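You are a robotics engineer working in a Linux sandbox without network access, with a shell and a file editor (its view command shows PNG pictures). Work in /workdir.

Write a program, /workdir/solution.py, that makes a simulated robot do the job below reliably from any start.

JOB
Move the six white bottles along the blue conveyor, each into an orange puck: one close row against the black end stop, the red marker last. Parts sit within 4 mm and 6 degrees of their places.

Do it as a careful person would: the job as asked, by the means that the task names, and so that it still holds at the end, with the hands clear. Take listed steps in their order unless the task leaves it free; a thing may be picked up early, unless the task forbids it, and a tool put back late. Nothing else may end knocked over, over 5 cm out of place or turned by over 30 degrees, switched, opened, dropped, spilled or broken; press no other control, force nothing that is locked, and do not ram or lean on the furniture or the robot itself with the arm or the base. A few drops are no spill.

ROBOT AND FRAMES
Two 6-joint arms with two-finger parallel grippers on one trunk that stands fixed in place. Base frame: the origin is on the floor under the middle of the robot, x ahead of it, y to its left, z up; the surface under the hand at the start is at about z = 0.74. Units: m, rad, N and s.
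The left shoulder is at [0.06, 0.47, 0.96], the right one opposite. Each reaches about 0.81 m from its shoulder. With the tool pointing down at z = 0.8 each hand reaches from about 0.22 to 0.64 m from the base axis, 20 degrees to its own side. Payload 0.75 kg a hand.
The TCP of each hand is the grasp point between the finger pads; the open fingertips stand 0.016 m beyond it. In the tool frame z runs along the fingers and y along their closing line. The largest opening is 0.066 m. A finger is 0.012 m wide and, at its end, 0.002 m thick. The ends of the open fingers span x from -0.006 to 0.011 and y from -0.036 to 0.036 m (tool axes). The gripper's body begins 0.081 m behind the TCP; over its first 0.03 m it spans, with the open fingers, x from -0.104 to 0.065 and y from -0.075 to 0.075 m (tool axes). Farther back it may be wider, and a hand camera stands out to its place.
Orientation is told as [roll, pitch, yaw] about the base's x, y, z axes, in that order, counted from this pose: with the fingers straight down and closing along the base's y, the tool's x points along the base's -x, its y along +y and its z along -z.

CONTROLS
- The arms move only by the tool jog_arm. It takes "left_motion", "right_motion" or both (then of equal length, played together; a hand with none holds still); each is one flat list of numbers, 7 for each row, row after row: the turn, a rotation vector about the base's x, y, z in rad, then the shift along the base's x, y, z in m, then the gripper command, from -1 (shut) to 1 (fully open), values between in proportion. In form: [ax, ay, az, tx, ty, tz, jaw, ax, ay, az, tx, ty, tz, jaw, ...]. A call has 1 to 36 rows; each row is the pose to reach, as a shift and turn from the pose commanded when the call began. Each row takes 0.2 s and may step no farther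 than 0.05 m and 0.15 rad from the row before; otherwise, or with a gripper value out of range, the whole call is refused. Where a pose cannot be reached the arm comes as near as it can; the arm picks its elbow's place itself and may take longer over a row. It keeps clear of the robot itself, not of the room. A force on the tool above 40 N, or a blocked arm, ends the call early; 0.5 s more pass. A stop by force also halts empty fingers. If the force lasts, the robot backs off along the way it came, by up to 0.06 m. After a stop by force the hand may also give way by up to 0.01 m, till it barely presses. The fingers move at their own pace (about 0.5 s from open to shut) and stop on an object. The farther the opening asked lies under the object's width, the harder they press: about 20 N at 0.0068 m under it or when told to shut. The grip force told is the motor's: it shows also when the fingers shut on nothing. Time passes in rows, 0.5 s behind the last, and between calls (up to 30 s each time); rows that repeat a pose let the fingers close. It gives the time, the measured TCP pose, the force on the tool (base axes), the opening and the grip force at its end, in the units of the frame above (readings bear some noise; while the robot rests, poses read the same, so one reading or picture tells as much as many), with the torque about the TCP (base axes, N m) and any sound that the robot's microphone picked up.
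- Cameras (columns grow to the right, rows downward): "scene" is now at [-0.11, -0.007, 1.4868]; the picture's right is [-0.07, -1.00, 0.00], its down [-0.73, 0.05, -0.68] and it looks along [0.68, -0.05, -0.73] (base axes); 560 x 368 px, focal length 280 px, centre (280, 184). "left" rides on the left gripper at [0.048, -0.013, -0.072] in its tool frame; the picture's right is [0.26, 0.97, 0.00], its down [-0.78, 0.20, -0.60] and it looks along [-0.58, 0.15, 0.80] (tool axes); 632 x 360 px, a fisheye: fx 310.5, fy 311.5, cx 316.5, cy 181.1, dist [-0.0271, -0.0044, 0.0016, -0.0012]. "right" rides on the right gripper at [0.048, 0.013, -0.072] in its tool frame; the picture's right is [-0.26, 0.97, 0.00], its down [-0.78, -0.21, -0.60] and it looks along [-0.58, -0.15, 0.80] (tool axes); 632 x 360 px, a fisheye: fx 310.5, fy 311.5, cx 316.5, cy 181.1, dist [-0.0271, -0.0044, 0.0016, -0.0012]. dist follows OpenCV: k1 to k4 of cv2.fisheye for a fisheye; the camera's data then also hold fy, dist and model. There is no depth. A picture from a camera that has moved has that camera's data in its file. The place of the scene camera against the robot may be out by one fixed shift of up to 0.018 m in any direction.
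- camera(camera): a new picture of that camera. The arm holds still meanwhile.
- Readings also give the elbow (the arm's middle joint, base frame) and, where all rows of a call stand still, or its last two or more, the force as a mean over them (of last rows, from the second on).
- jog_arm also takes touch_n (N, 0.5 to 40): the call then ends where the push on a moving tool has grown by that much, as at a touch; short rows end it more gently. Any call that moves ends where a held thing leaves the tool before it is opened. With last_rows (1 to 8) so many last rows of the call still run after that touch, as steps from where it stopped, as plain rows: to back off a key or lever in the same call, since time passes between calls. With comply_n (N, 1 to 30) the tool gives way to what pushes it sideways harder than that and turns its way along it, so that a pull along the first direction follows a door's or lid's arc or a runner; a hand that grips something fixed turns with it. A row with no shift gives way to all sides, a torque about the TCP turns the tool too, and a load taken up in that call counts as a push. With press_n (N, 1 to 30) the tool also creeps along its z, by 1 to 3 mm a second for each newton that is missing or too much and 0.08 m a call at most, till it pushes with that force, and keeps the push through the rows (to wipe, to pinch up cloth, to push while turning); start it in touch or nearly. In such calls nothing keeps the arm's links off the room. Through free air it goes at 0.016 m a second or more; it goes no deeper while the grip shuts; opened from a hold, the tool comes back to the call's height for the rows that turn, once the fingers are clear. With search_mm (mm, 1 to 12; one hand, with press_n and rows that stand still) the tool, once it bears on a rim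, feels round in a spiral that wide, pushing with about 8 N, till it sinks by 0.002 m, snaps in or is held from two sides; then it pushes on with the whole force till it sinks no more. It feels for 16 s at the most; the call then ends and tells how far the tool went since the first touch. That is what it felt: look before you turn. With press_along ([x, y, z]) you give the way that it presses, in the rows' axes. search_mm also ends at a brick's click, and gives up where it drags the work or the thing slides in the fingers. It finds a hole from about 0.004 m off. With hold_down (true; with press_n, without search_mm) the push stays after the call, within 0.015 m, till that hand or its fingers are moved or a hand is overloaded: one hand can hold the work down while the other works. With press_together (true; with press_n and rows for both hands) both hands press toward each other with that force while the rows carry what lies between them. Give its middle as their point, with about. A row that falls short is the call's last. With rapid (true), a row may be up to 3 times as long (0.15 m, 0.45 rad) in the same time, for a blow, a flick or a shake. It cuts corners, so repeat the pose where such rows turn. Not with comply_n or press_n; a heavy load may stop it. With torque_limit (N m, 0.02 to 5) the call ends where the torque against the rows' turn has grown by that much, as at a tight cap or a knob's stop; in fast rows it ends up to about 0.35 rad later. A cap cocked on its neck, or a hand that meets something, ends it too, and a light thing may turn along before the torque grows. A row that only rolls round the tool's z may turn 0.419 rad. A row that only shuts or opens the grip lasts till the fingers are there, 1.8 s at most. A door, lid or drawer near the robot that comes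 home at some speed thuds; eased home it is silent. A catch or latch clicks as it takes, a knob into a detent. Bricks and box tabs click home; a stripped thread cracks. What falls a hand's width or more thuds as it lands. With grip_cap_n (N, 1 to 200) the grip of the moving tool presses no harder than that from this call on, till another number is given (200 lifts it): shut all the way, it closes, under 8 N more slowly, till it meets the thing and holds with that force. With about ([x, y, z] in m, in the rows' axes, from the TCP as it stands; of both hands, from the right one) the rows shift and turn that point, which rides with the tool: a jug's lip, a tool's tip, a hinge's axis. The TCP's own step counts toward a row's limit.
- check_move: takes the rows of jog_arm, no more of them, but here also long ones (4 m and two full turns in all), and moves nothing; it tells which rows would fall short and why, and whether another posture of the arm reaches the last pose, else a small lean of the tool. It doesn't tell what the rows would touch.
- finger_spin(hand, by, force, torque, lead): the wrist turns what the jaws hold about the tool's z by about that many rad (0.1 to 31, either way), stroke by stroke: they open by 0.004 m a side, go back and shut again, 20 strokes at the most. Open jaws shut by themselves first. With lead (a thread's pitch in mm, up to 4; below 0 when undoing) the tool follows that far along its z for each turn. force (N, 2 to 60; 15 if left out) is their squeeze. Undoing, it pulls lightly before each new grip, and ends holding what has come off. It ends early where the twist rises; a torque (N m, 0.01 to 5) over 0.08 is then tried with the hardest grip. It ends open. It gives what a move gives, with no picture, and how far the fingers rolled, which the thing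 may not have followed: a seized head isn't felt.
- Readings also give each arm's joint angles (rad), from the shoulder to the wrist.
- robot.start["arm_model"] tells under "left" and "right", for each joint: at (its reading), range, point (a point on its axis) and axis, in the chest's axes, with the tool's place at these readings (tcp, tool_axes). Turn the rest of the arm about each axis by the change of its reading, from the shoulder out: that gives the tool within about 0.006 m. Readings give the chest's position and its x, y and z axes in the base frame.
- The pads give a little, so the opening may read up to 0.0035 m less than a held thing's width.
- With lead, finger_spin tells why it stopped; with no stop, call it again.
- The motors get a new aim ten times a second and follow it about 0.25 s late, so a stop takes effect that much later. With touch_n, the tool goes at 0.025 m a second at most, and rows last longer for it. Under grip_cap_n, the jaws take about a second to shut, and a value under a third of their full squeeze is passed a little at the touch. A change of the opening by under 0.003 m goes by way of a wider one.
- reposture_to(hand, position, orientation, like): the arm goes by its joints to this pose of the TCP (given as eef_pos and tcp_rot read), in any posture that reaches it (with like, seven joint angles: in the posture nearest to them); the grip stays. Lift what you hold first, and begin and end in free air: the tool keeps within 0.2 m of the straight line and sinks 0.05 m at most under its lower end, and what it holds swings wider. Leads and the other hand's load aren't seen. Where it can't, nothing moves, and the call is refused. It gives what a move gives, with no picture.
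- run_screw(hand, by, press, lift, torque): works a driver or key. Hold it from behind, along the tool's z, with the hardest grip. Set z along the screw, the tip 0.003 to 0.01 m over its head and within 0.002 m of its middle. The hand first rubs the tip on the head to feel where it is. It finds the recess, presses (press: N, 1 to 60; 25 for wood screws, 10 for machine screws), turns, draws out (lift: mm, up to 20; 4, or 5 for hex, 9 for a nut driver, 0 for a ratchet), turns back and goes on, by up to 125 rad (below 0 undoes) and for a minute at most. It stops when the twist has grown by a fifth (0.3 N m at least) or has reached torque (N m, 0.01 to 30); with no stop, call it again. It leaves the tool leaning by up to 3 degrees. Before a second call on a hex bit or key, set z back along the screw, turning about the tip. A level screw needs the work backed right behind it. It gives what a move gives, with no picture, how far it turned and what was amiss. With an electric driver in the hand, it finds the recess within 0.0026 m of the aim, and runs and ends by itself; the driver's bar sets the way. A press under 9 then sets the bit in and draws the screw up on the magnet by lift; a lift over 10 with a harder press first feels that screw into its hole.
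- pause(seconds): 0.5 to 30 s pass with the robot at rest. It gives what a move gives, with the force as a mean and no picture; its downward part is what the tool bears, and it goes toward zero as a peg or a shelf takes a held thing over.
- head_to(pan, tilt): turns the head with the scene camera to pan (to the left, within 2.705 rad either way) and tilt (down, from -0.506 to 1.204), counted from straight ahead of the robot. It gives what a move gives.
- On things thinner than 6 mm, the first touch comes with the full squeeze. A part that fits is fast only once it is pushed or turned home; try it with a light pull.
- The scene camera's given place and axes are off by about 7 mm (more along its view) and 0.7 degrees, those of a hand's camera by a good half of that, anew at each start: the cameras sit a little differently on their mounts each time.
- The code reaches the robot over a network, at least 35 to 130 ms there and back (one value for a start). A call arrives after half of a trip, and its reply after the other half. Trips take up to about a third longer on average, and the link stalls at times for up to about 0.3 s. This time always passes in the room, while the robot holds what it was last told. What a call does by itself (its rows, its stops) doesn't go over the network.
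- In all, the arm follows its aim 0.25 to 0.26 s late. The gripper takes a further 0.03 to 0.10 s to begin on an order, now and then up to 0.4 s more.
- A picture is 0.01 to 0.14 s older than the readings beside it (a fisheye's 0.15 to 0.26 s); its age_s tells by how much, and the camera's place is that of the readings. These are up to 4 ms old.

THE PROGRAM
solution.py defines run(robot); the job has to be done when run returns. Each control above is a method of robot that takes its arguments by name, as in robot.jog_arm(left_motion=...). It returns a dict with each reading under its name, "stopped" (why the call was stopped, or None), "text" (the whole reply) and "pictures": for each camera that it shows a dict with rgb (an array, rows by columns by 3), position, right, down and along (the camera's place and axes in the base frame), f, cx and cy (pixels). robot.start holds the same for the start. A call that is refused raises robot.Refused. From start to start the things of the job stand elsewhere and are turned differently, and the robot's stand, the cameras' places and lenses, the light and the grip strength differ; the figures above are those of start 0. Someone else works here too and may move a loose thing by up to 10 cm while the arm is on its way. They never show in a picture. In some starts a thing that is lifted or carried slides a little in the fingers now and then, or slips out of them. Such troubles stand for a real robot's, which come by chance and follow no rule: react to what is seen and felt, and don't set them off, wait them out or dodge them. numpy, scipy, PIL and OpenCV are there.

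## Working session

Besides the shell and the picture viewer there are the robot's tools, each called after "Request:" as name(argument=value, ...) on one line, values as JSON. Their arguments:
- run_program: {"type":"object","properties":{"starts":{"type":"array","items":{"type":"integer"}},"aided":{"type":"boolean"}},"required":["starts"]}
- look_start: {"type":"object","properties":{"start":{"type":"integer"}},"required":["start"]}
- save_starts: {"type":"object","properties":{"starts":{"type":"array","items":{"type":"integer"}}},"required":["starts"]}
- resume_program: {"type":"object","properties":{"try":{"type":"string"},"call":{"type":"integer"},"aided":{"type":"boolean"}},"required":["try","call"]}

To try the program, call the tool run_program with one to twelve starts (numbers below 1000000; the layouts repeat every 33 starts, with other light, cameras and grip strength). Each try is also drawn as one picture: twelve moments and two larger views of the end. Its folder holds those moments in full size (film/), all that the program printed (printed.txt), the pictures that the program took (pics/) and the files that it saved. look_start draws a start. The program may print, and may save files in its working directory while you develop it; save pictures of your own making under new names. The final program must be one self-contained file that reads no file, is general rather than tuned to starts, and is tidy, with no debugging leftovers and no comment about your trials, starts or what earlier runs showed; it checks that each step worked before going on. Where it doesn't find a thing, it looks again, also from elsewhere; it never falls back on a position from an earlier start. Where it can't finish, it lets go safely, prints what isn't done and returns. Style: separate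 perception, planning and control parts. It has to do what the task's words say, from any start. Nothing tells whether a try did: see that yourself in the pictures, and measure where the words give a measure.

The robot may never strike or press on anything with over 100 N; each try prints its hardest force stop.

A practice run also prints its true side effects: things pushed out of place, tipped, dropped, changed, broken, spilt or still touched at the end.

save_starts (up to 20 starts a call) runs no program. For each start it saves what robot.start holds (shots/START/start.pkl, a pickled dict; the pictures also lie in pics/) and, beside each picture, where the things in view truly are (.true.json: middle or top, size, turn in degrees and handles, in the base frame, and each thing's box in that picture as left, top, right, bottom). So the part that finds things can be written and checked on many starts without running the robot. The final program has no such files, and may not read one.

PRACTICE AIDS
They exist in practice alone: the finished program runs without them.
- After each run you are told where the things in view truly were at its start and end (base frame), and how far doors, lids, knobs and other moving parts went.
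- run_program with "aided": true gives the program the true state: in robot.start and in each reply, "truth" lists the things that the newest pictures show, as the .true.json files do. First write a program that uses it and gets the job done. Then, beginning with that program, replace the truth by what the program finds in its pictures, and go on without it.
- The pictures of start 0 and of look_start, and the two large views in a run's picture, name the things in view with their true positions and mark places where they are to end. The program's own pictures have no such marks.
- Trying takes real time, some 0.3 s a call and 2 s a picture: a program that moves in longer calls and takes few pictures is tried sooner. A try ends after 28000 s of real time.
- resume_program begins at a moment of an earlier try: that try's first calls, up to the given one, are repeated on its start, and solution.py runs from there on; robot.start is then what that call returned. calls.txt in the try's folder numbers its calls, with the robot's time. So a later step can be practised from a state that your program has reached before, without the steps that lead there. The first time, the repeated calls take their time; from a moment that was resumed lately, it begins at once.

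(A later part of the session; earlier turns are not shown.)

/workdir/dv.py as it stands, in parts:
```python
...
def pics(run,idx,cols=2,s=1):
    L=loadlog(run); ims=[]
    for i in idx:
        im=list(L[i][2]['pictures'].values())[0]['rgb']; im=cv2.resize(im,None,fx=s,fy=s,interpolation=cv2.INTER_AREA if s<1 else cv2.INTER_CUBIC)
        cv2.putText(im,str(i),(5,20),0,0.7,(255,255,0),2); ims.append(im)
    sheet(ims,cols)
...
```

```bash
cd /workdir; for s in 3 7; do echo "== $s"; grep -E "Trouble|DROP|ROW|SHIFT|Error|^sim|LOCATE|RIGHT|one" runs/017_start$s/out.txt | grep -v "dev drop" | cut -c1-170 | head -60; done
```

```text
== 3
DROP puck 4 -13.1
   LOCATE puck 4 UF lean 15 57 58 true [614, -309, 822] t15 err [0.9, -3.5, 0.2]
   LOCATE puck 4 F lean 15 54 58 true [614, -309, 822] t15 err [0.9, -3.0, 1.1]
30 RIGHTING puck 4 [614.9, -312.0, 823.1] lean 15 -> ('right', [520.0, -310.0, 740.0], -310.0, 0.81, [-48.0, 20.0], [-21.0, 30.0])
DROP puck 4 -58.9
   LOCATE puck 4 UF lean 180 43 44 true [524, -310, 754] t180 err [1.2, -2.3, 0.2]
   LOCATE puck 4 F lean 178 43 44 true [524, -310, 754] t180 err [0.9, -2.8, 0.3]
60 RIGHTING puck 4 [524.9, -312.8, 754.3] lean 178 -> ('right', [415.0, -310.0, 765.0], -310.0, 5.38, [-50.0, 46.0], [54.0, -45.0])
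74 RIGHTING puck 4 [405.6, -319.3, 763.0] lean 89 -> ('right', [385.0, -265.0, 740.0], -265.0, 1.44, [-126.0, -44.0], [-28.0, 45.0])
DROP puck 2 -33.9
   LOCATE puck 2 UF lean 159 44 44 true [507, -259, 754] t180 err [2.7, -2.1, 2.2]
   LOCATE puck 2 UF lean 180 42 44 true [507, -259, 754] t180 err [1.0, -3.6, 0.3]
   LOCATE puck 2 F lean 178 44 44 true [507, -259, 754] t180 err [0.9, -3.9, 0.8]
121 RIGHTING puck 2 [507.9, -262.9, 754.8] lean 178 -> ('right', [400.0, -265.0, 765.0], -265.0, 5.31, [70.0, 44.0], [51.0, -45.0])
134 RIGHTING puck 2 [393.1, -275.1, 762.6] lean 89 -> ('right', [385.0, -220.0, 740.0], -220.0, 1.4, [-129.0, -44.0], [78.0, 45.0])
DROP puck 2 -44.0
   LOCATE puck 2 U lean 0 18 32 true [438, -255, 754] t180 err [0.7, -3.7, -0.0]
   LOCATE puck 2 UF lean 180 44 44 true [438, -255, 754] t180 err [0.9, -3.3, 0.2]
   LOCATE puck 2 F lean 177 44 44 true [438, -255, 754] t180 err [1.6, -3.0, 0.0]
166 RIGHTING puck 2 [439.6, -258.0, 754.0] lean 177 -> ('right', [385.0, -265.0, 765.0], -265.0, 5.18, [142.0, 42.0], [42.0, -45.0])
180 RIGHTING puck 2 [376.7, -274.2, 763.3] lean 90 -> ('right', [370.0, -220.0, 740.0], -220.0, 1.85, [-137.0, -30.0], [119.0, 60.0])
DROP puck 2 -48.5
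   LOCATE puck 2 MU lean 0 6 47 true [615, -313, 816] t0 err [-47.3, 57.9, -62.0]
   LOCATE puck 2  lean 0 52 52 true [615, -313, 816] t0 err [1.7, -5.0, 0.0]
DROP puck 6 -56.9
   LOCATE puck 6 UF lean 180 42 43 true [505, -202, 754] t180 err [1.6, -3.2, 0.1]
   LOCATE puck 6 F lean 177 42 44 true [505, -202, 754] t180 err [1.6, -3.9, 0.3]
226 RIGHTING puck 6 [506.6, -205.9, 754.3] lean 177 -> ('right', [400.0, -205.0, 765.0], -205.0, 5.36, [-70.0, 45.0], [68.0, -45.0])
240 RIGHTING puck 6 [390.0, -216.8, 764.5] lean 89 -> ('right', [340.0, -205.0, 740.0], -205.0, 1.29, [-112.0, -44.0], [93.0, 45.0])
Trouble: the fingers did not get round puck 6
   LOCATE puck 6  lean 0 57 58 true [392, -263, 754] t0 err [1.6, -3.6, -0.0]
Trouble: bottle 3 does not go in
   LOCATE puck 5  lean 0 55 58 true [617, -167, 816] t0 err [2.9, -3.7, -0.0]
   ROW [[0.3, 0.7], [0.3, -49.7], [0.1, -3.8], [1.7, -2.1], [0.6, -0.8], [0.3, -0.5], [-1.6, -0.3]] [[0.9, 0.7], [0.8, 46.3], [1.7, 48.9], [0.3, 49.9], [0.6, 49.2], [2.3,
573 SHIFT bottle 3 ('right', 0.2)
   ROW [[0.4, 0.4], [0.4, -49.9], [0.1, -4.2], [0.2, -1.1], [0.5, -1.2], [0.3, -0.9], [-1.6, -0.8]] [[1.0, 0.5], [0.8, 45.9], [0.3, 49.8], [0.3, 49.5], [0.6, 48.8], [3.3,
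591 SHIFT bottle 4 ('right', 0.11)
   ROW [[0.3, 0.1], [0.3, -50.3], [-0.3, -0.9], [0.2, -1.4], [0.6, -1.5], [0.2, -1.3], [-1.7, -1.1]] [[1.0, 0.2], [0.3, 50.1], [0.3, 49.5], [0.3, 49.1], [0.6, 48.4], [2.8
610 SHIFT bottle 1 ('right', 0.06)
   LOCATE puck 2 M lean 0 9 49 true [616, -266, 816] t0 err [1.2, -53.2, 0.0]
   LOCATE puck 2 M lean 0 9 50 true [616, -266, 816] t0 err [1.2, -53.2, 0.0]
   LOCATE puck 2 M lean 0 0 0 true [616, -266, 816] t0 err [1.2, -53.2, 0.0]
   LOCATE puck 2 M lean 0 0 0 true [616, -266, 816] t0 err [1.2, -53.2, 0.0]
   LOCATE puck 2 M lean 0 0 0 true [616, -266, 816] t0 err [1.2, -53.2, 0.0]
   LOCATE puck 2 M lean 0 3 38 true [616, -266, 816] t0 err [1.2, -53.2, 0.0]
   LOCATE puck 2 UF lean 157 31 31 true [387, -204, 765] t90 err [5.1, 6.3, -7.5]
   LOCATE puck 2 UF lean 91 40 44 true [387, -204, 765] t90 err [3.4, -1.7, -2.3]
   LOCATE puck 2 UF lean 89 44 44 true [387, -204, 765] t90 err [3.3, -2.5, -1.2]
   LOCATE puck 2 UF lean 89 44 44 true [387, -204, 765] t90 err [2.3, -2.2, -1.0]
   LOCATE puck 2 UF lean 91 44 44 true [387, -204, 765] t90 err [3.0, -2.4, -0.9]
   LOCATE puck 2 UF lean 89 42 42 true [387, -204, 765] t90 err [2.6, -1.9, -0.9]
   LOCATE puck 2 F lean 93 44 44 true [387, -204, 765] t90 err [2.3, -3.1, -0.9]
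654 RIGHTING puck 2 [389.3, -207.1, 764.1] lean 93 -> ('right', [370.0, -175.0, 740.0], -175.0, 1.72, [82.0, -33.0], [114.0, 60.0])
667 puck 2 [368.5, -172.4, 740.0] -> None
Trouble: puck 2 is out of reach
673 puck 2 [368.7, -172.5, 740.0] -> None
Trouble: puck 2 is out of reach
679 puck 2 [368.7, -172.2, 740.0] -> None
Trouble: puck 2 is out of reach
685 puck 2 [368.2, -172.5, 740.0] -> None
== 7
DROP puck 2 -47.5
   LOCATE puck 2 UF lean 180 44 44 true [474, -365, 754] t180 err [4.2, 0.4, 0.4]
   LOCATE puck 2 F lean 177 43 44 true [474, -365, 754] t180 err [4.1, 0.2, 0.4]
32 RIGHTING puck 2 [478.1, -364.8, 754.4] lean 177 -> ('right', [385.0, -340.0, 765.0], -340.0, 5.57, [-30.0, 48.0], [-48.0, -45.0])
46 RIGHTING puck 2 [374.5, -329.6, 763.8] lean 91 -> ('right', [325.0, -340.0, 740.0], -340.0, 1.61, [-50.0, 46.0], [26.0, -45.0])
DROP puck 2 -49.4
   LOCATE puck 2 UF lean 177 44 44 true [460, -355, 754] t180 err [3.0, -0.1, 1.1]
   LOCATE puck 2 F lean 177 44 44 true [460, -355, 754] t180 err [3.3, -0.6, 0.1]
79 RIGHTING puck 2 [463.3, -355.6, 754.1] lean 177 -> ('right', [370.0, -385.0, 765.0], -385.0, 5.34, [69.0, 44.0], [55.0, -45.0])
92 RIGHTING puck 2 [366.7, -397.8, 763.8] lean 90 -> ('right', [415.0, -355.0, 740.0], -355.0, 1.54, [-124.0, -45.0], [-42.0, 45.0])
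DROP puck 4 -29.5
   LOCATE puck 4 UF lean 0 56 58 true [537, -310, 828] t0 err [0.8, 0.4, 1.6]
   LOCATE puck 4 F lean 0 57 58 true [537, -310, 828] t0 err [1.1, 1.0, 1.3]
134 RIGHTING puck 4 [538.1, -309.0, 829.3] lean 0 -> ('right', [475.0, -310.0, 740.0], -310.0, 0.01, [2.0, 0.0], [1.0, -0.0])
DROP puck 4 -41.1
   LOCATE puck 4 MU lean 0 2 34 true [566, -364, 816] t0 err [-38.5, 56.5, -62.0]
   LOCATE puck 4  lean 0 52 52 true [566, -364, 816] t0 err [2.9, -0.0, -0.0]
Trouble: puck 1 is not where it was
Trouble: puck 1 is not where it was
Trouble: bottle 2 is not where it was
DROP bottle 2 -78.9
   LOCATE bottle 2  lean 0 59 72 true [489, 186, 788] t0 err [1.2, 1.6, 0.2]
DROP puck 5 -58.8
   LOCATE puck 5 MU lean 0 2 55 true [567, -265, 816] t0 err [-58.3, 57.6, -62.0]
   LOCATE puck 5 U lean 0 44 45 true [324, -308, 754] t0 err [3.1, -0.1, -0.0]
   LOCATE puck 5  lean 0 57 58 true [324, -308, 754] t0 err [3.0, -0.3, -0.0]
   ROW [[1.1, 0.2], [1.1, -50.1], [1.3, 0.0], [0.4, 1.8], [0.0, 1.4], [0.7, 0.8], [-0.4, 0.7]] [[1.0, -0.5], [1.3, 50.0], [0.9, 51.6], [0.7, 51.0], [1.4, 50.9], [2.2, 510
487 SHIFT bottle 1 ('right', 0.03)
Trouble: the place for puck 4 has changed
Trouble: the place for puck 4 has changed
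Trouble: the place for puck 4 has changed
Trouble: the place for puck 4 has changed
Trouble: the place for puck 4 has changed
Not done: the bottle of place 1 is off its place; the bottle of place 2 is off its place; the bottle of place 3 is off its place; the bottle of place 4 is off its place; 
sim 1063.4 calls 581 pictures 145 real 1633 cpu 177
```

```bash
cd /workdir && for s in 0 2 6 9; do echo "== $s"; grep -E "Trouble|DROP|SHIFT|Error|^sim|LOCATE|RIGHT|one" runs/017_start$s/out.txt | grep -v "dev drop" | cut -c1-140 | head -60; done
```

```text
== 0
DROP puck 2 -41.9
   LOCATE puck 2 MU lean 0 3 38 true [566, -464, 816] t0 err [-43.7, 55.2, -62.0]
   LOCATE puck 2 U lean 0 20 21 true [314, -407, 754] t0 err [-0.8, -0.3, 0.0]
   LOCATE puck 2  lean 0 57 58 true [314, -407, 754] t0 err [-1.1, -0.6, -0.0]
DROP puck 1 -21.0
   LOCATE puck 1 U lean 0 18 28 true [422, -358, 754] t180 err [-1.0, -0.2, -0.0]
   LOCATE puck 1 UF lean 180 44 44 true [422, -358, 754] t180 err [-0.5, -0.2, 0.3]
   LOCATE puck 1 F lean 179 44 44 true [422, -358, 754] t180 err [-1.2, -0.2, 1.2]
77 RIGHTING puck 1 [420.8, -358.2, 755.2] lean 179 -> ('right', [370.0, -355.0, 765.0], -355.0, 5.29, [100.0, 44.0], [60.0, -45.0])
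90 RIGHTING puck 1 [363.3, -366.2, 763.2] lean 89 -> ('right', [355.0, -310.0, 740.0], -310.0, 1.48, [-120.0, -44.0], [-42.0, 45.0])
DROP puck 3 -26.5
   LOCATE puck 3 UF lean 17 53 58 true [563, -258, 822] t15 err [-2.6, -0.1, 0.6]
   LOCATE puck 3 F lean 15 58 58 true [563, -258, 822] t15 err [-2.8, -0.1, -0.3]
226 RIGHTING puck 3 [560.2, -258.1, 821.7] lean 15 -> ('right', [430.0, -235.0, 740.0], -235.0, 0.48, [143.0, -3.0], [62.0, -15.0])
DROP puck 3 -14.2
   LOCATE puck 3 UF lean 21 53 58 true [555, -253, 823] t19 err [-2.4, -0.5, 1.8]
   LOCATE puck 3 F lean 20 53 58 true [555, -253, 823] t19 err [-2.1, -0.2, 1.5]
256 RIGHTING puck 3 [552.9, -253.2, 824.5] lean 20 -> ('right', [430.0, -280.0, 740.0], -280.0, 0.3, [154.0, 3.0], [67.0, -15.0])
DROP puck 3 -29.5
   LOCATE puck 3 UF lean 1 56 58 true [535, -248, 828] t0 err [-2.2, -0.4, 0.8]
   LOCATE puck 3 F lean 2 54 58 true [535, -248, 828] t0 err [-2.4, -0.1, 1.0]
285 RIGHTING puck 3 [532.6, -248.1, 829.0] lean 2 -> ('right', [475.0, -250.0, 740.0], -250.0, 0.03, [9.0, -2.0], [-2.0, -0.0])
DROP puck 3 -23.5
   LOCATE puck 3 UF lean 20 54 58 true [555, -249, 823] t19 err [-1.9, -1.0, 0.9]
   LOCATE puck 3 F lean 19 58 58 true [555, -249, 823] t19 err [-2.1, -0.9, 0.6]
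316 RIGHTING puck 3 [552.9, -249.9, 823.6] lean 19 -> ('right', [445.0, -295.0, 740.0], -295.0, 0.3, [156.0, 2.0], [24.0, -15.0])
Done: six bottles in pucks and the marker stand in a close row.
sim 900.2 calls 481 pictures 122 real 1345 cpu 177
== 2
DROP bottle 1 -57.4
   LOCATE bottle 1  lean 0 66 69 true [506, 187, 788] t0 err [-2.5, 3.5, 0.2]
DROP puck 1 -55.6
   LOCATE puck 1  lean 0 55 57 true [427, -215, 754] t0 err [-2.0, 2.2, 0.0]
DROP puck 1 -55.9
   LOCATE puck 1 UF lean 157 44 44 true [492, -209, 754] t180 err [1.2, 2.3, 2.4]
   LOCATE puck 1 UF lean 180 44 44 true [492, -209, 754] t180 err [-1.3, 2.0, 0.3]
   LOCATE puck 1 UF lean 168 44 44 true [492, -209, 754] t180 err [-1.5, 5.1, 1.3]
   LOCATE puck 1 F lean 177 43 44 true [492, -209, 754] t180 err [-1.5, 1.9, 1.8]
187 RIGHTING puck 1 [490.5, -207.1, 755.8] lean 177 -> ('right', [445.0, -205.0, 765.0], -205.0, 5.21, [150.0, -43.0], [5.0, 45.0])
201 RIGHTING puck 1 [461.1, -202.1, 766.3] lean 91 -> ('right', [400.0, -205.0, 765.0], -205.0, 4.0, [4.0, -1.0], [38.0, -0.0])
214 RIGHTING puck 1 [411.4, -197.2, 765.6] lean 91 -> ('right', [355.0, -205.0, 765.0], -205.0, 4.0, [38.0, -1.0], [42.0, -0.0])
227 RIGHTING puck 1 [366.4, -195.6, 766.1] lean 90 -> ('right', [340.0, -160.0, 740.0], -160.0, 1.61, [42.0, -30.0], [118.0, 60.0])
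DROP puck 6 -23.4
   LOCATE puck 6 UF lean 23 54 58 true [550, -152, 824] t22 err [-1.2, 1.7, 1.5]
   LOCATE puck 6 F lean 22 54 58 true [550, -152, 824] t22 err [-1.0, 1.9, 0.3]
272 RIGHTING puck 6 [549.0, -150.1, 824.3] lean 22 -> ('right', [445.0, -190.0, 740.0], -190.0, 0.53, [166.0, -9.0], [96.0, -30.0])
DROP puck 6 -28.6
   LOCATE puck 6 UF lean 26 51 58 true [548, -149, 825] t25 err [-1.7, 1.3, 1.6]
   LOCATE puck 6 F lean 26 53 58 true [548, -149, 825] t25 err [-1.5, 1.8, 1.1]
302 RIGHTING puck 6 [546.5, -147.2, 826.1] lean 26 -> ('right', [445.0, -190.0, 740.0], -190.0, 0.47, [174.0, -4.0], [96.0, -30.0])
DROP bottle 6 -66.5
   LOCATE bottle 6  lean 0 68 72 true [497, 345, 788] t0 err [-1.9, 3.7, 0.2]
Done: six bottles in pucks and the marker stand in a close row.
sim 918.5 calls 480 pictures 127 real 1325 cpu 151
== 6
DROP bottle 3 -79.8
   LOCATE bottle 3 MU lean 0 14 54 true [469, 203, 758] t90 err [64.9, 84.6, 30.2]
   LOCATE bottle 3 MU lean 0 19 67 true [469, 203, 758] t90 err [64.9, 84.6, 30.2]
   LOCATE bottle 3 MU lean 0 13 51 true [469, 203, 758] t90 err [64.9, 84.6, 30.2]
   LOCATE bottle 3 U lean 0 30 34 true [469, 203, 758] t90 err [54.8, 80.3, 30.2]
   LOCATE bottle 3 UF lean 93 46 46 true [469, 203, 758] t90 err [-0.5, 0.3, -1.3]
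   LOCATE bottle 3 F lean 90 46 46 true [469, 203, 758] t90 err [-0.9, 0.7, -0.9]
123 RIGHTING bottle 3 [468.1, 203.7, 757.1] lean 90 -> ('left', [415.0, 335.0, 740.0], 335.0, 2.51, [-7.0, 30.0], [-71.0, -60.0])
DROP puck 6 -14.6
   LOCATE puck 6 UF lean 16 54 58 true [612, -68, 822] t16 err [-2.0, 1.4, 1.1]
   LOCATE puck 6 F lean 16 56 58 true [612, -68, 822] t16 err [-1.7, 1.7, 0.9]
209 RIGHTING puck 6 [610.3, -66.3, 822.9] lean 16 -> ('right', [520.0, -70.0, 740.0], -70.0, 1.35, [19.0, 30.0], [11.0, 45.0])
Trouble: the fingers did not get round puck 6
   LOCATE puck 6 F lean 16 55 58 true [612, -68, 822] t16 err [-2.0, 1.5, 0.8]
224 RIGHTING puck 6 [610.0, -66.5, 822.8] lean 16 -> ('right', [475.0, -100.0, 740.0], -100.0, 2.02, [-167.0, -29.0], [132.0, -45.0])
DROP puck 6 -26.1
   LOCATE puck 6 UF lean 19 54 58 true [606, -65, 823] t19 err [-2.0, 2.0, 0.9]
   LOCATE puck 6 F lean 19 55 58 true [606, -65, 823] t19 err [-1.8, 2.2, 0.8]
255 RIGHTING puck 6 [604.2, -62.8, 823.8] lean 19 -> ('right', [520.0, -70.0, 740.0], -70.0, 1.87, [5.0, 41.0], [61.0, 60.0])
Trouble: the fingers did not get round bottle 1
   LOCATE bottle 1  lean 0 67 72 true [614, 391, 850] t0 err [-2.8, 3.6, 0.2]
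DROP bottle 1 -51.4
   LOCATE bottle 1 UF lean 92 58 59 true [500, -88, 758] t90 err [-1.5, 3.3, -4.4]
   LOCATE bottle 1 F lean 92 58 60 true [500, -88, 758] t90 err [-1.1, 2.2, -1.9]
356 RIGHTING bottle 1 [498.9, -85.8, 756.1] lean 92 -> ('right', [400.0, -85.0, 757.5], -85.0, 4.12, [178.0, -13.0], [49.0, -15.0])
370 RIGHTING bottle 1 [367.9, -121.8, 758.1] lean 89 -> ('right', [340.0, -85.0, 740.0], -85.0, 2.0, [48.0, 44.0], [-6.0, -45.0])
DROP bottle 4 -53.9
   LOCATE bottle 4  lean 0 63 72 true [561, 444, 788] t0 err [-3.8, 3.6, 0.2]
489 SHIFT marker ('left', 1.53)
Done: six bottles in pucks and the marker stand in a close row.
sim 950.8 calls 512 pictures 133 real 1394 cpu 144
== 9
DROP bottle 1 -89.1
   LOCATE bottle 1  lean 0 63 72 true [474, 124, 788] t0 err [0.7, 4.9, 0.2]
DROP bottle 1 -85.8
   LOCATE bottle 1  lean 0 71 72 true [480, -364, 788] t0 err [3.1, 1.8, 0.2]
DROP puck 6 -27.4
   LOCATE puck 6 UF lean 24 54 58 true [550, -201, 824] t23 err [2.7, 3.0, 0.8]
   LOCATE puck 6 F lean 23 55 58 true [550, -201, 824] t23 err [2.5, 3.1, 1.5]
182 RIGHTING puck 6 [552.5, -197.9, 825.5] lean 23 -> ('right', [475.0, -205.0, 740.0], -205.0, 0.96, [-21.0, 24.0], [3.0, 45.0])
DROP puck 2 -17.7
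   LOCATE puck 2 UF lean 22 57 58 true [551, -88, 824] t23 err [1.5, 3.4, 0.1]
   LOCATE puck 2 F lean 23 56 58 true [551, -88, 824] t23 err [1.6, 3.2, 0.5]
241 RIGHTING puck 2 [552.6, -84.8, 824.5] lean 23 -> ('right', [475.0, -85.0, 740.0], -85.0, 1.06, [2.0, 22.0], [13.0, 45.0])
DROP bottle 4 -58.2
   LOCATE bottle 4  lean 0 67 72 true [506, 290, 792] t0 err [1.2, 4.3, -3.8]
DROP bottle 5 -56.9
   LOCATE bottle 5  lean 0 63 72 true [508, 343, 788] t0 err [-1.6, 5.1, 0.2]
Done: six bottles in pucks and the marker stand in a close row.
sim 770.7 calls 425 pictures 108 real 1106 cpu 110
```

```bash
cd /workdir && grep -B8 -A8 "did not get round" runs/017_start3/out.txt | cut -c1-170; echo; grep -B48 "bottle 3 does not go in" runs/017_start3/out.txt | cut -c1-150 | head -24; echo; grep -B4 -A3 "not where it was" runs/017_start7/out.txt | cut -c1-170
```

```text
   held True shift [0.0, 0.0, 0.1] turn [0.1, -0.2, -0.1] lean 89.9 true [392, -215, 778] t91 err [0.5, -2.9, -0.3]
   guide [-1.3, 1.1, 0.4] true [392, -214, 769] t91 err [1.5, -2.9, -0.5] [-7.5, -7.5, 3.3]
   guide [-0.5, -0.5, 0.9] true [392, -215, 765] t91 err [1.0, -2.4, -0.6] [5.3, 6.4, 5.0]
   240 look right ......C...... [616.2, -345.2]
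   placed true [389, -213, 765] t90 err [1.0, -3.8, -0.5] off [-4.7, 1.2, -0.7]
240 RIGHTING puck 6 [390.0, -216.8, 764.5] lean 89 -> ('right', [340.0, -205.0, 740.0], -205.0, 1.29, [-112.0, -44.0], [93.0, 45.0])
   242 look right ......C...... [616.2, -345.2]
   settle [-4.3, -2.8, -4.8] [-3.8, -2.5, -4.3] 4 
Trouble: the fingers did not get round puck 6
   253 look right ......C...... [616.2, -345.2]
   255 look right .....CC...... [616.2, -345.2]
   LOCATE puck 6  lean 0 57 58 true [392, -263, 754] t0 err [1.6, -3.6, -0.0]
255 puck 6 [393.6, -266.6, 740.0] -> ('right', [616.9, -214.2, 802.0], -217.2, 0.07, [31.0, 10.0], [25.0, 10.0])
   257 look right ......C...... [616.2, -345.2]
   settle [-0.9, 0.8, -0.7] [-0.9, 0.8, -0.7] 0 
   gripped 0.0482 31.7 true [393, -263, 754] t0 err [0.8, -4.4, 0.0]
   261 look right ..C.C.C...... [616.2, -345.2]

   399 look right CC.C......... [616.3, -345.7]
   placed true [614, -62, 816] t0 err [4.9, -2.6, -0.0] off [0.2, 2.1, -0.0]
399 bottle 3 [623.0, 285.8, 802.0] -> ('left', [415.0, 50.0, 740.0], 50.0, 1.25, [-28.0, 5.0], [-50.0, 5.0])
   402 look left ........CC.CC [616.3, -345.7]
   settle [0.3, 0.1, 1.0] [0.3, 0.1, 1.0] 0 
   gripped 0.0269 31.9 true [616, 288, 850] t0 err [6.7, -2.5, 0.2]
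   406 look left .........C... [616.3, -345.7]
   held True shift [0.3, 0.1, -0.4] turn [0.1, 0.1, -0.0] lean 0.3 true [408, 52, 800] t0 err [4.5, -1.7, -0.2]
   guide [-0.7, -0.3, -0.8] true [409, 51, 791] t1 err [5.2, -1.1, -0.6] [0.7, -1.4, 2.4]
   guide [-0.2, 0.9, 1.2] true [409, 52, 788] t0 err [5.1, -1.5, -0.1] [-7.0, 9.0, 2.8]
   411 look left .C.C.C...C... [616.3, -345.7]
   placed true [409, 52, 788] t0 err [5.1, -1.4, 0.2] off [-0.9, 0.6, -0.0]
411 bottle 3 [414.1, 50.6, 740.0] -> ('right', [617.0, -167.6, 808.0], -168.6, 0.2, [56.0, 20.0], [9.0, 20.0])
   414 look right CC......CC.CC [616.3, -345.7]
   settle [0.7, -0.8, 0.5] [0.7, -0.8, 0.5] 0 
   gripped 0.0272 31.5 true [409, 53, 788] t1 err [4.5, -2.4, 0.2]
   418 look right .CCCC..C.CC.. [616.4, -345.7]
   held True shift [-0.9, -0.9, 1.4] turn [0.4, 0.1, -0.2] lean 0.7 true [614, -166, 887] t1 err [2.7, -2.8, 0.5]
   guide [-1.1, -0.7, -1.9] true [612, -165, 881] t0 err [3.6, -3.4, 0.3] [17.3, 10.3, 0.2]
   settle [1.1, 0.7, 1.9] [2.3, -0.3, -1.2] 4 true [611, -164, 884] t0 err [3.5, -3.5, 0.4]
   guide [6.1, 2.0, 13.5] true [615, -163, 878] t3 err [6.2, -3.1, -0.6] [2.6, 0.6, 10.9]
   426 look right .CCCC.CC.CC.. [616.4, -345.6]
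   held True shift [0.6, -0.6, 0.2] turn [0.3, 0.4, -0.1] lean 0.6 true [609, -165, 888] t5 err [6.1, -3.4, -0.8]
   guide [-2.2, 0.4, -2.0] true [608, -164, 881] t4 err [6.5, -3.3, 0.2] [16.9, 10.4, -0.8]

   164 look right ..C.M........ [568.3, -390.1]
   LOCATE puck 4  lean 0 52 52 true [566, -364, 816] t0 err [2.9, -0.0, -0.0]
164 puck 1 [288.2, -41.5, 740.0] -> ('right', [567.7, -259.7, 802.0], -262.7, 0.0, [62.0, -0.0], [22.0, -0.0])
   166 look right .C.C..C...... [568.6, -390.7]
Trouble: puck 1 is not where it was
   172 look right C..C..C...... [568.6, -390.7]
172 puck 1 [269.2, -95.1, 740.0] -> ('right', [567.8, -259.7, 802.0], -262.7, 0.0, [61.0, -0.0], [22.0, -0.0])
   174 look right .C.C......... [568.6, -390.7]
Trouble: puck 1 is not where it was
   180 look right .C.C..C...... [568.7, -390.7]
180 puck 1 [254.8, -133.5, 740.0] -> ('right', [567.8, -259.7, 802.0], -262.7, 0.0, [60.0, -0.0], [22.0, -0.0])
   182 look right .C.C......... [568.7, -390.7]
--
   223 look right .CC.C..C..... [568.5, -391.2]
   placed true [566, -366, 856] t0 err [3.1, 0.6, 0.2] off [0.7, -0.3, 0.0]
223 bottle 2 [575.9, 183.4, 802.0] -> ('left', [325.0, -10.0, 740.0], -10.0, 1.05, [-29.0, 10.0], [-61.0, 10.0])
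   226 look left .....C..C.CC. [568.4, -391.2]
Trouble: bottle 2 is not where it was
   232 look left .....C..CCCC. [568.4, -391.2]
232 bottle 2 [565.9, 188.3, 802.0] -> ('left', [355.0, -55.0, 740.0], -55.0, 1.12, [-49.0, 15.0], [-61.0, 15.0])
   234 look left ...C.C..C..C. [568.4, -391.2]
```

```bash
cd /workdir && grep -A30 "^   426 look" runs/017_start3/out.txt | cut -c1-150 | head -44; echo; grep -B5 -A10 "did not get round" runs/017_start6/out.txt | cut -c1-170; cat tr.py
```

```text
   426 look right .CCCC.CC.CC.. [616.4, -345.6]
   held True shift [0.6, -0.6, 0.2] turn [0.3, 0.4, -0.1] lean 0.6 true [609, -165, 888] t5 err [6.1, -3.4, -0.8]
   guide [-2.2, 0.4, -2.0] true [608, -164, 881] t4 err [6.5, -3.3, 0.2] [16.9, 10.4, -0.8]
   settle [2.2, -0.4, 2.0] [1.5, 0.5, 1.5] 3 true [609, -165, 882] t4 err [6.0, -3.1, -0.3]
   guide [7.9, 1.2, 12.7] true [614, -164, 878] t7 err [9.1, -3.4, -1.4] [6.6, 3.8, 12.2]
   433 look right .CCCC.CC.CC.. [616.4, -345.6]
   held True shift [0.5, -0.1, 0.4] turn [0.1, 0.1, -0.0] lean 0.3 true [607, -165, 889] t9 err [8.4, -3.0, -1.0]
   guide [-0.7, 1.5, 0.2] true [609, -164, 885] t9 err [8.6, -2.4, -1.6] [-3.4, -0.6, 0.2]
   settle [0.7, -1.5, -0.2] [0.5, 0.8, -1.1] 1 true [609, -166, 886] t9 err [8.7, -2.3, -1.7]
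   guide [8.0, 1.2, 11.8] true [612, -165, 878] t13 err [12.8, -2.2, -2.4] [4.8, 2.1, 10.4]
   438 look right .CCCC.CC.CC.. [616.4, -345.6]
   held True shift [0.5, -0.0, 0.4] turn [0.0, 0.1, -0.0] lean 0.3 true [604, -165, 896] t14 err [12.2, -2.2, -2.6]
   guide [-1.2, 0.1, -2.3] true [601, -165, 884] t14 err [12.6, -2.8, -3.1] [9.9, 4.7, -1.6]
   settle [1.2, -0.1, 2.3] [-0.8, 0.3, -1.8] 1 true [603, -166, 888] t14 err [12.2, -2.2, -3.0]
   guide [7.0, 1.3, 11.1] true [605, -165, 879] t17 err [15.4, -2.0, -4.0] [2.7, 0.4, 9.8]
   443 look right .CCCC.CC.CC.. [616.4, -345.6]
   held True shift [-0.1, 0.1, 0.2] turn [-0.0, 0.1, 0.0] lean 0.3 true [600, -167, 892] t19 err [15.6, -1.7, -3.8]
   guide [-0.2, -0.1, -2.4] true [601, -164, 885] t19 err [15.3, -2.2, -4.2] [0.6, 0.2, 1.3]
   settle [0.2, 0.1, 2.4] [0.2, 0.1, 2.4] 0 true [601, -164, 885] t19 err [15.3, -2.2, -4.2]
   guide [5.4, 0.8, 10.9] true [604, -164, 879] t18 err [16.6, -1.7, -4.2] [10.4, 6.1, 7.7]
   447 look right .CCCC.CC..C.. [616.4, -345.5]
   held True shift [21.5, 0.0, -14.3] turn [-0.0, 17.0, 0.0] lean 17.2 true [599, -166, 894] t20 err [4.5, -3.3, -0.4]
   449 look right ..C.C..C.CC.. [616.4, -345.5]
   held True shift [0.5, 0.3, -0.3] turn [-0.1, 0.4, 0.1] lean 0.7 true [611, -163, 889] t3 err [3.8, -4.8, -0.6]
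   guide [-2.0, -0.1, -2.7] true [611, -165, 882] t3 err [3.6, -4.8, -1.5] [5.4, 3.6, 0.0]
   settle [2.0, 0.1, 2.7] [0.1, 0.3, 1.6] 1 true [613, -164, 883] t2 err [3.2, -5.9, -1.4]
   guide [5.7, 2.2, 12.5] true [615, -163, 878] t2 err [5.7, -4.8, -1.6] [0.6, -0.5, 10.2]
Trouble: bottle 3 does not go in
   457 look right .....C...CC.. [616.5, -345.5]
   held True shift [1.1, -0.1, -1.7] turn [0.0, 0.7, -0.0] lean 0.7 true [513, -172, 799] t4 err [4.0, -3.1, 0.3]
   guide [-2.4, -0.7, -2.3] true [514, -173, 789] t4 err [3.9, -2.6, -0.1] [1.0, 1.1, 2.5]

   209 look right ..CC.CC.CC.C. [614.3, -289.3]
   LOCATE puck 6 F lean 16 56 58 true [612, -68, 822] t16 err [-1.7, 1.7, 0.9]
209 RIGHTING puck 6 [610.3, -66.3, 822.9] lean 16 -> ('right', [520.0, -70.0, 740.0], -70.0, 1.35, [19.0, 30.0], [11.0, 45.0])
   211 look right ...C..C.C.... [614.3, -289.3]
   settle [-0.8, -1.7, -4.3] [-1.2, -2.1, -4.5] 4 
Trouble: the fingers did not get round puck 6
   222 look right ...C..C.C.... [614.3, -289.3]
   224 look right .C.CCCC.CC.C. [614.3, -289.3]
   LOCATE puck 6 F lean 16 55 58 true [612, -68, 822] t16 err [-2.0, 1.5, 0.8]
224 RIGHTING puck 6 [610.0, -66.5, 822.8] lean 16 -> ('right', [475.0, -100.0, 740.0], -100.0, 2.02, [-167.0, -29.0], [132.0, -45.0])
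   226 look right ...CC.C.C.... [614.3, -289.3]
   settle [0.9, 0.7, -0.7] [0.9, 0.7, -0.7] 0 
   gripped 0.0484 32.9 true [612, -67, 822] t16 err [-2.3, -0.1, 1.0]
   230 look right ...CC.C.C.... [614.3, -289.3]
   held True shift [-0.7, 0.0, 0.5] turn [-0.4, -0.1, -0.5] lean 16.3 true [612, -67, 883] t16 err [-1.6, 1.5, -0.2]
   232 look right ......C...... [614.3, -289.3]
--
   settle [-0.1, -1.4, 0.3] [-0.6, 0.8, 0.9] 1 true [615, 5, 816] t1 err [-1.2, 2.8, 0.1]
   314 look left .C..C........ [614.0, -289.2]
   placed true [615, 5, 816] t0 err [-0.5, 3.4, -0.0] off [1.4, -0.0, -0.0]
314 bottle 1 [612.2, 394.9, 802.0] -> ('left', [430.0, 80.0, 740.0], 80.0, 2.08, [2.0, -0.0], [-47.0, -0.0])
   316 look left .......C..C.C [614.0, -289.2]
Trouble: the fingers did not get round bottle 1
   323 look left .......C..C.C [614.0, -289.2]
   325 look left .......C..C.C [614.0, -289.2]
   LOCATE bottle 1  lean 0 67 72 true [614, 391, 850] t0 err [-2.8, 3.6, 0.2]
325 bottle 1 [611.2, 394.6, 802.0] -> ('left', [430.0, 80.0, 740.0], 80.0, 2.08, [-28.0, -0.0], [-47.0, -0.0])
   327 look left .......C..C.C [614.0, -289.2]
   settle [0.2, 0.3, 0.6] [0.2, 0.3, 0.6] 0 
   gripped 0.0267 33.0 true [614, 390, 850] t0 err [-2.9, 4.6, 0.2]
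   331 look left .......C..... [614.0, -289.2]
   held True shift [0.3, -0.4, 0.0] turn [0.2, 0.0, -0.0] lean 0.3 true [429, 77, 800] t0 err [-1.9, 3.0, -0.3]
   guide [-1.6, 2.0, -2.7] true [431, 79, 789] t1 err [-2.4, 2.6, -0.5] [-2.6, 2.3, 1.5]
from dv import *
run,a,b=sys.argv[1],int(sys.argv[2]),int(sys.argv[3])
L=pickle.load(open(rundir(run)+'/log.pkl','rb'))
hand='right'
for i in range(a,min(b+1,len(L))):
    n,k,r=L[i]
    if not isinstance(r,dict): print(i,n,r); continue
    if n=='camera': print(i,n,k['camera']); continue
    s=''
    if n=='jog_arm':
        hand='left' if 'left_motion' in k else 'right'; rows=np.array(k[hand+'_motion']).reshape(-1,7); s=f'{hand[0]} {len(rows)} {(rows[-1,3:6]*1000).round(1)} {np.degrees(rows[-1,:3]).round(1)}'
    p=np.array(r[hand+'_eef_pos'])
    near=sorted([x for x in r.get('truth') or [] if x['name'] in KIND],key=lambda x:np.linalg.norm((p-x['centre'])[:2]))[:2]
    print(i,n[:5],s,'tcp',(p*1000).round(1),'F',r[hand+'_wrist_force'],'o',r[hand+'_opening'],[(x['name'][:1],[round(v*1000) for v in x['centre']],x['tilt']) for x in near],(r['stopped'] or '')[:60])
```

```bash
cd /workdir && python3 -c "
from dv import *
pics('017_start3',[418,426,433,440],2)" 2>&1 | tail -2; grep -E "^   4[1-7][0-9] look" runs/017_start3/out.txt | head
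```

```text
       ~~~~~~~~~~~~~~~~~~~~~~~~~~~~~~~~~~^^^
IndexError: list index out of range
   411 look left .C.C.C...C... [616.3, -345.7]
   414 look right CC......CC.CC [616.3, -345.7]
   418 look right .CCCC..C.CC.. [616.4, -345.7]
   426 look right .CCCC.CC.CC.. [616.4, -345.6]
   433 look right .CCCC.CC.CC.. [616.4, -345.6]
   438 look right .CCCC.CC.CC.. [616.4, -345.6]
   443 look right .CCCC.CC.CC.. [616.4, -345.6]
   447 look right .CCCC.CC..C.. [616.4, -345.5]
   449 look right ..C.C..C.CC.. [616.4, -345.5]
   457 look right .....C...CC.. [616.5, -345.5]
```

```bash
cd /workdir && python3 tr.py 017_start3 417 432 | cut -c1-210; python3 -c "
from dv import *
pics('017_start3',[418,426,438,443],2)"
```

```text
417 jog_a r 26 [ 205.8 -222.   103.1] [  0.7   1.2 -47.1] tcp [ 611.2 -162.6  939.2] F [-13.6, -8.6, -3.9] o 0.0272 [('w', [614, -166, 887], 1), ('o', [617, -169, 816], 0)] 
418 camera right
419 jog_a r 2 [-3.2 -0.5  8.3] [ 1.3 -0.9  0.2] tcp [ 609.9 -162.5  933.5] F [17.3, 10.3, 0.2] o 0.0272 [('w', [612, -165, 881], 0), ('o', [617, -169, 816], 0)] 
420 jog_a r 2 [-0.   3.1 -9.2] [-0.5  0.3  0.3] tcp [ 609.1 -162.7  931.7] F [-7.4, -5.2, -4.3] o 0.0272 [('w', [612, -165, 879], 0), ('o', [617, -169, 816], 0)] 
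421 jog_a r 2 [ 0.6  0.5 -5.8] [-0.3  0.6  0.4] tcp [ 609.5 -161.6  933.1] F [-14.2, -7.3, -3.4] o 0.0272 [('w', [612, -164, 880], 0), ('o', [617, -169, 816], 0)] 
422 jog_a r 2 [-0.4 -0.8  5.5] [ 0.1 -0.7 -0.2] tcp [ 610.7 -161.7  930.7] F [15.2, 8.5, 1.9] o 0.0272 [('w', [613, -164, 878], 0), ('o', [617, -169, 816], 0)] 
423 jog_a r 2 [ 1.5 -2.  17.3] [ 0.9 -0.9 -0.1] tcp [ 608.9 -161.8  936.6] F [1.0, 0.8, -6.4] o 0.0272 [('w', [611, -164, 884], 0), ('o', [617, -169, 816], 0)] 
424 jog_a r 8 [ -2.6   1.  -48.4] [-1.4  2.2 -0.3] tcp [ 613.9 -160.9  929.7] F [2.6, 0.6, 10.9] o 0.0271 [('w', [615, -163, 878], 3), ('o', [617, -168, 817], 2)] 
425 jog_a r 2 [ 2.5 -1.  33. ] [ 0.4 -0.6  0.3] tcp [ 609.7 -162.6  940. ] F [-13.7, -7.6, -3.8] o 0.0271 [('w', [609, -165, 888], 5), ('o', [617, -169, 816], 0)] 
426 camera right
427 jog_a r 2 [-1.7 -1.4  7.9] [ 1.  -1.3  0. ] tcp [ 608.7 -162.1  933.8] F [16.9, 10.4, -0.8] o 0.0271 [('w', [608, -164, 881], 4), ('o', [617, -169, 816], 0)] 
428 jog_a r 2 [-0.2  3.  -9. ] [-0.5  0.1  0.2] tcp [ 609.  -162.8  934.1] F [-0.7, -0.1, -1.9] o 0.0271 [('w', [609, -165, 882], 4), ('o', [617, -169, 816], 0)] 
429 jog_a r 2 [-0.4  0.2  0.1] [ 0.1 -0.   0. ] tcp [ 609.  -162.7  934.2] F [0.8, -1.0, -2.2] o 0.0271 [('w', [609, -165, 882], 4), ('o', [617, -169, 816], 0)] 
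430 jog_a r 2 [ 0.2 -0.3  0.1] [-0.1 -0.1 -0. ] tcp [ 609.  -162.7  934.3] F [-3.3, -1.8, -1.7] o 0.0271 [('w', [609, -165, 882], 4), ('o', [617, -169, 816], 0)] 
431 jog_a r 7 [  0.6  -3.2 -31.8] [-0.4  1.6 -0.8] tcp [ 615.7 -163.1  929.3] F [6.6, 3.8, 12.2] o 0.0271 [('w', [614, -164, 878], 7), ('o', [617, -168, 816], 1)] 
432 jog_a r 2 [-1.6  6.3 33.1] [ 0.3 -0.6  1.1] tcp [ 610.  -162.4  940.7] F [-13.8, -8.3, -3.2] o 0.0271 [('w', [607, -165, 889], 9), ('o', [617, -169, 816], 0)] 
```

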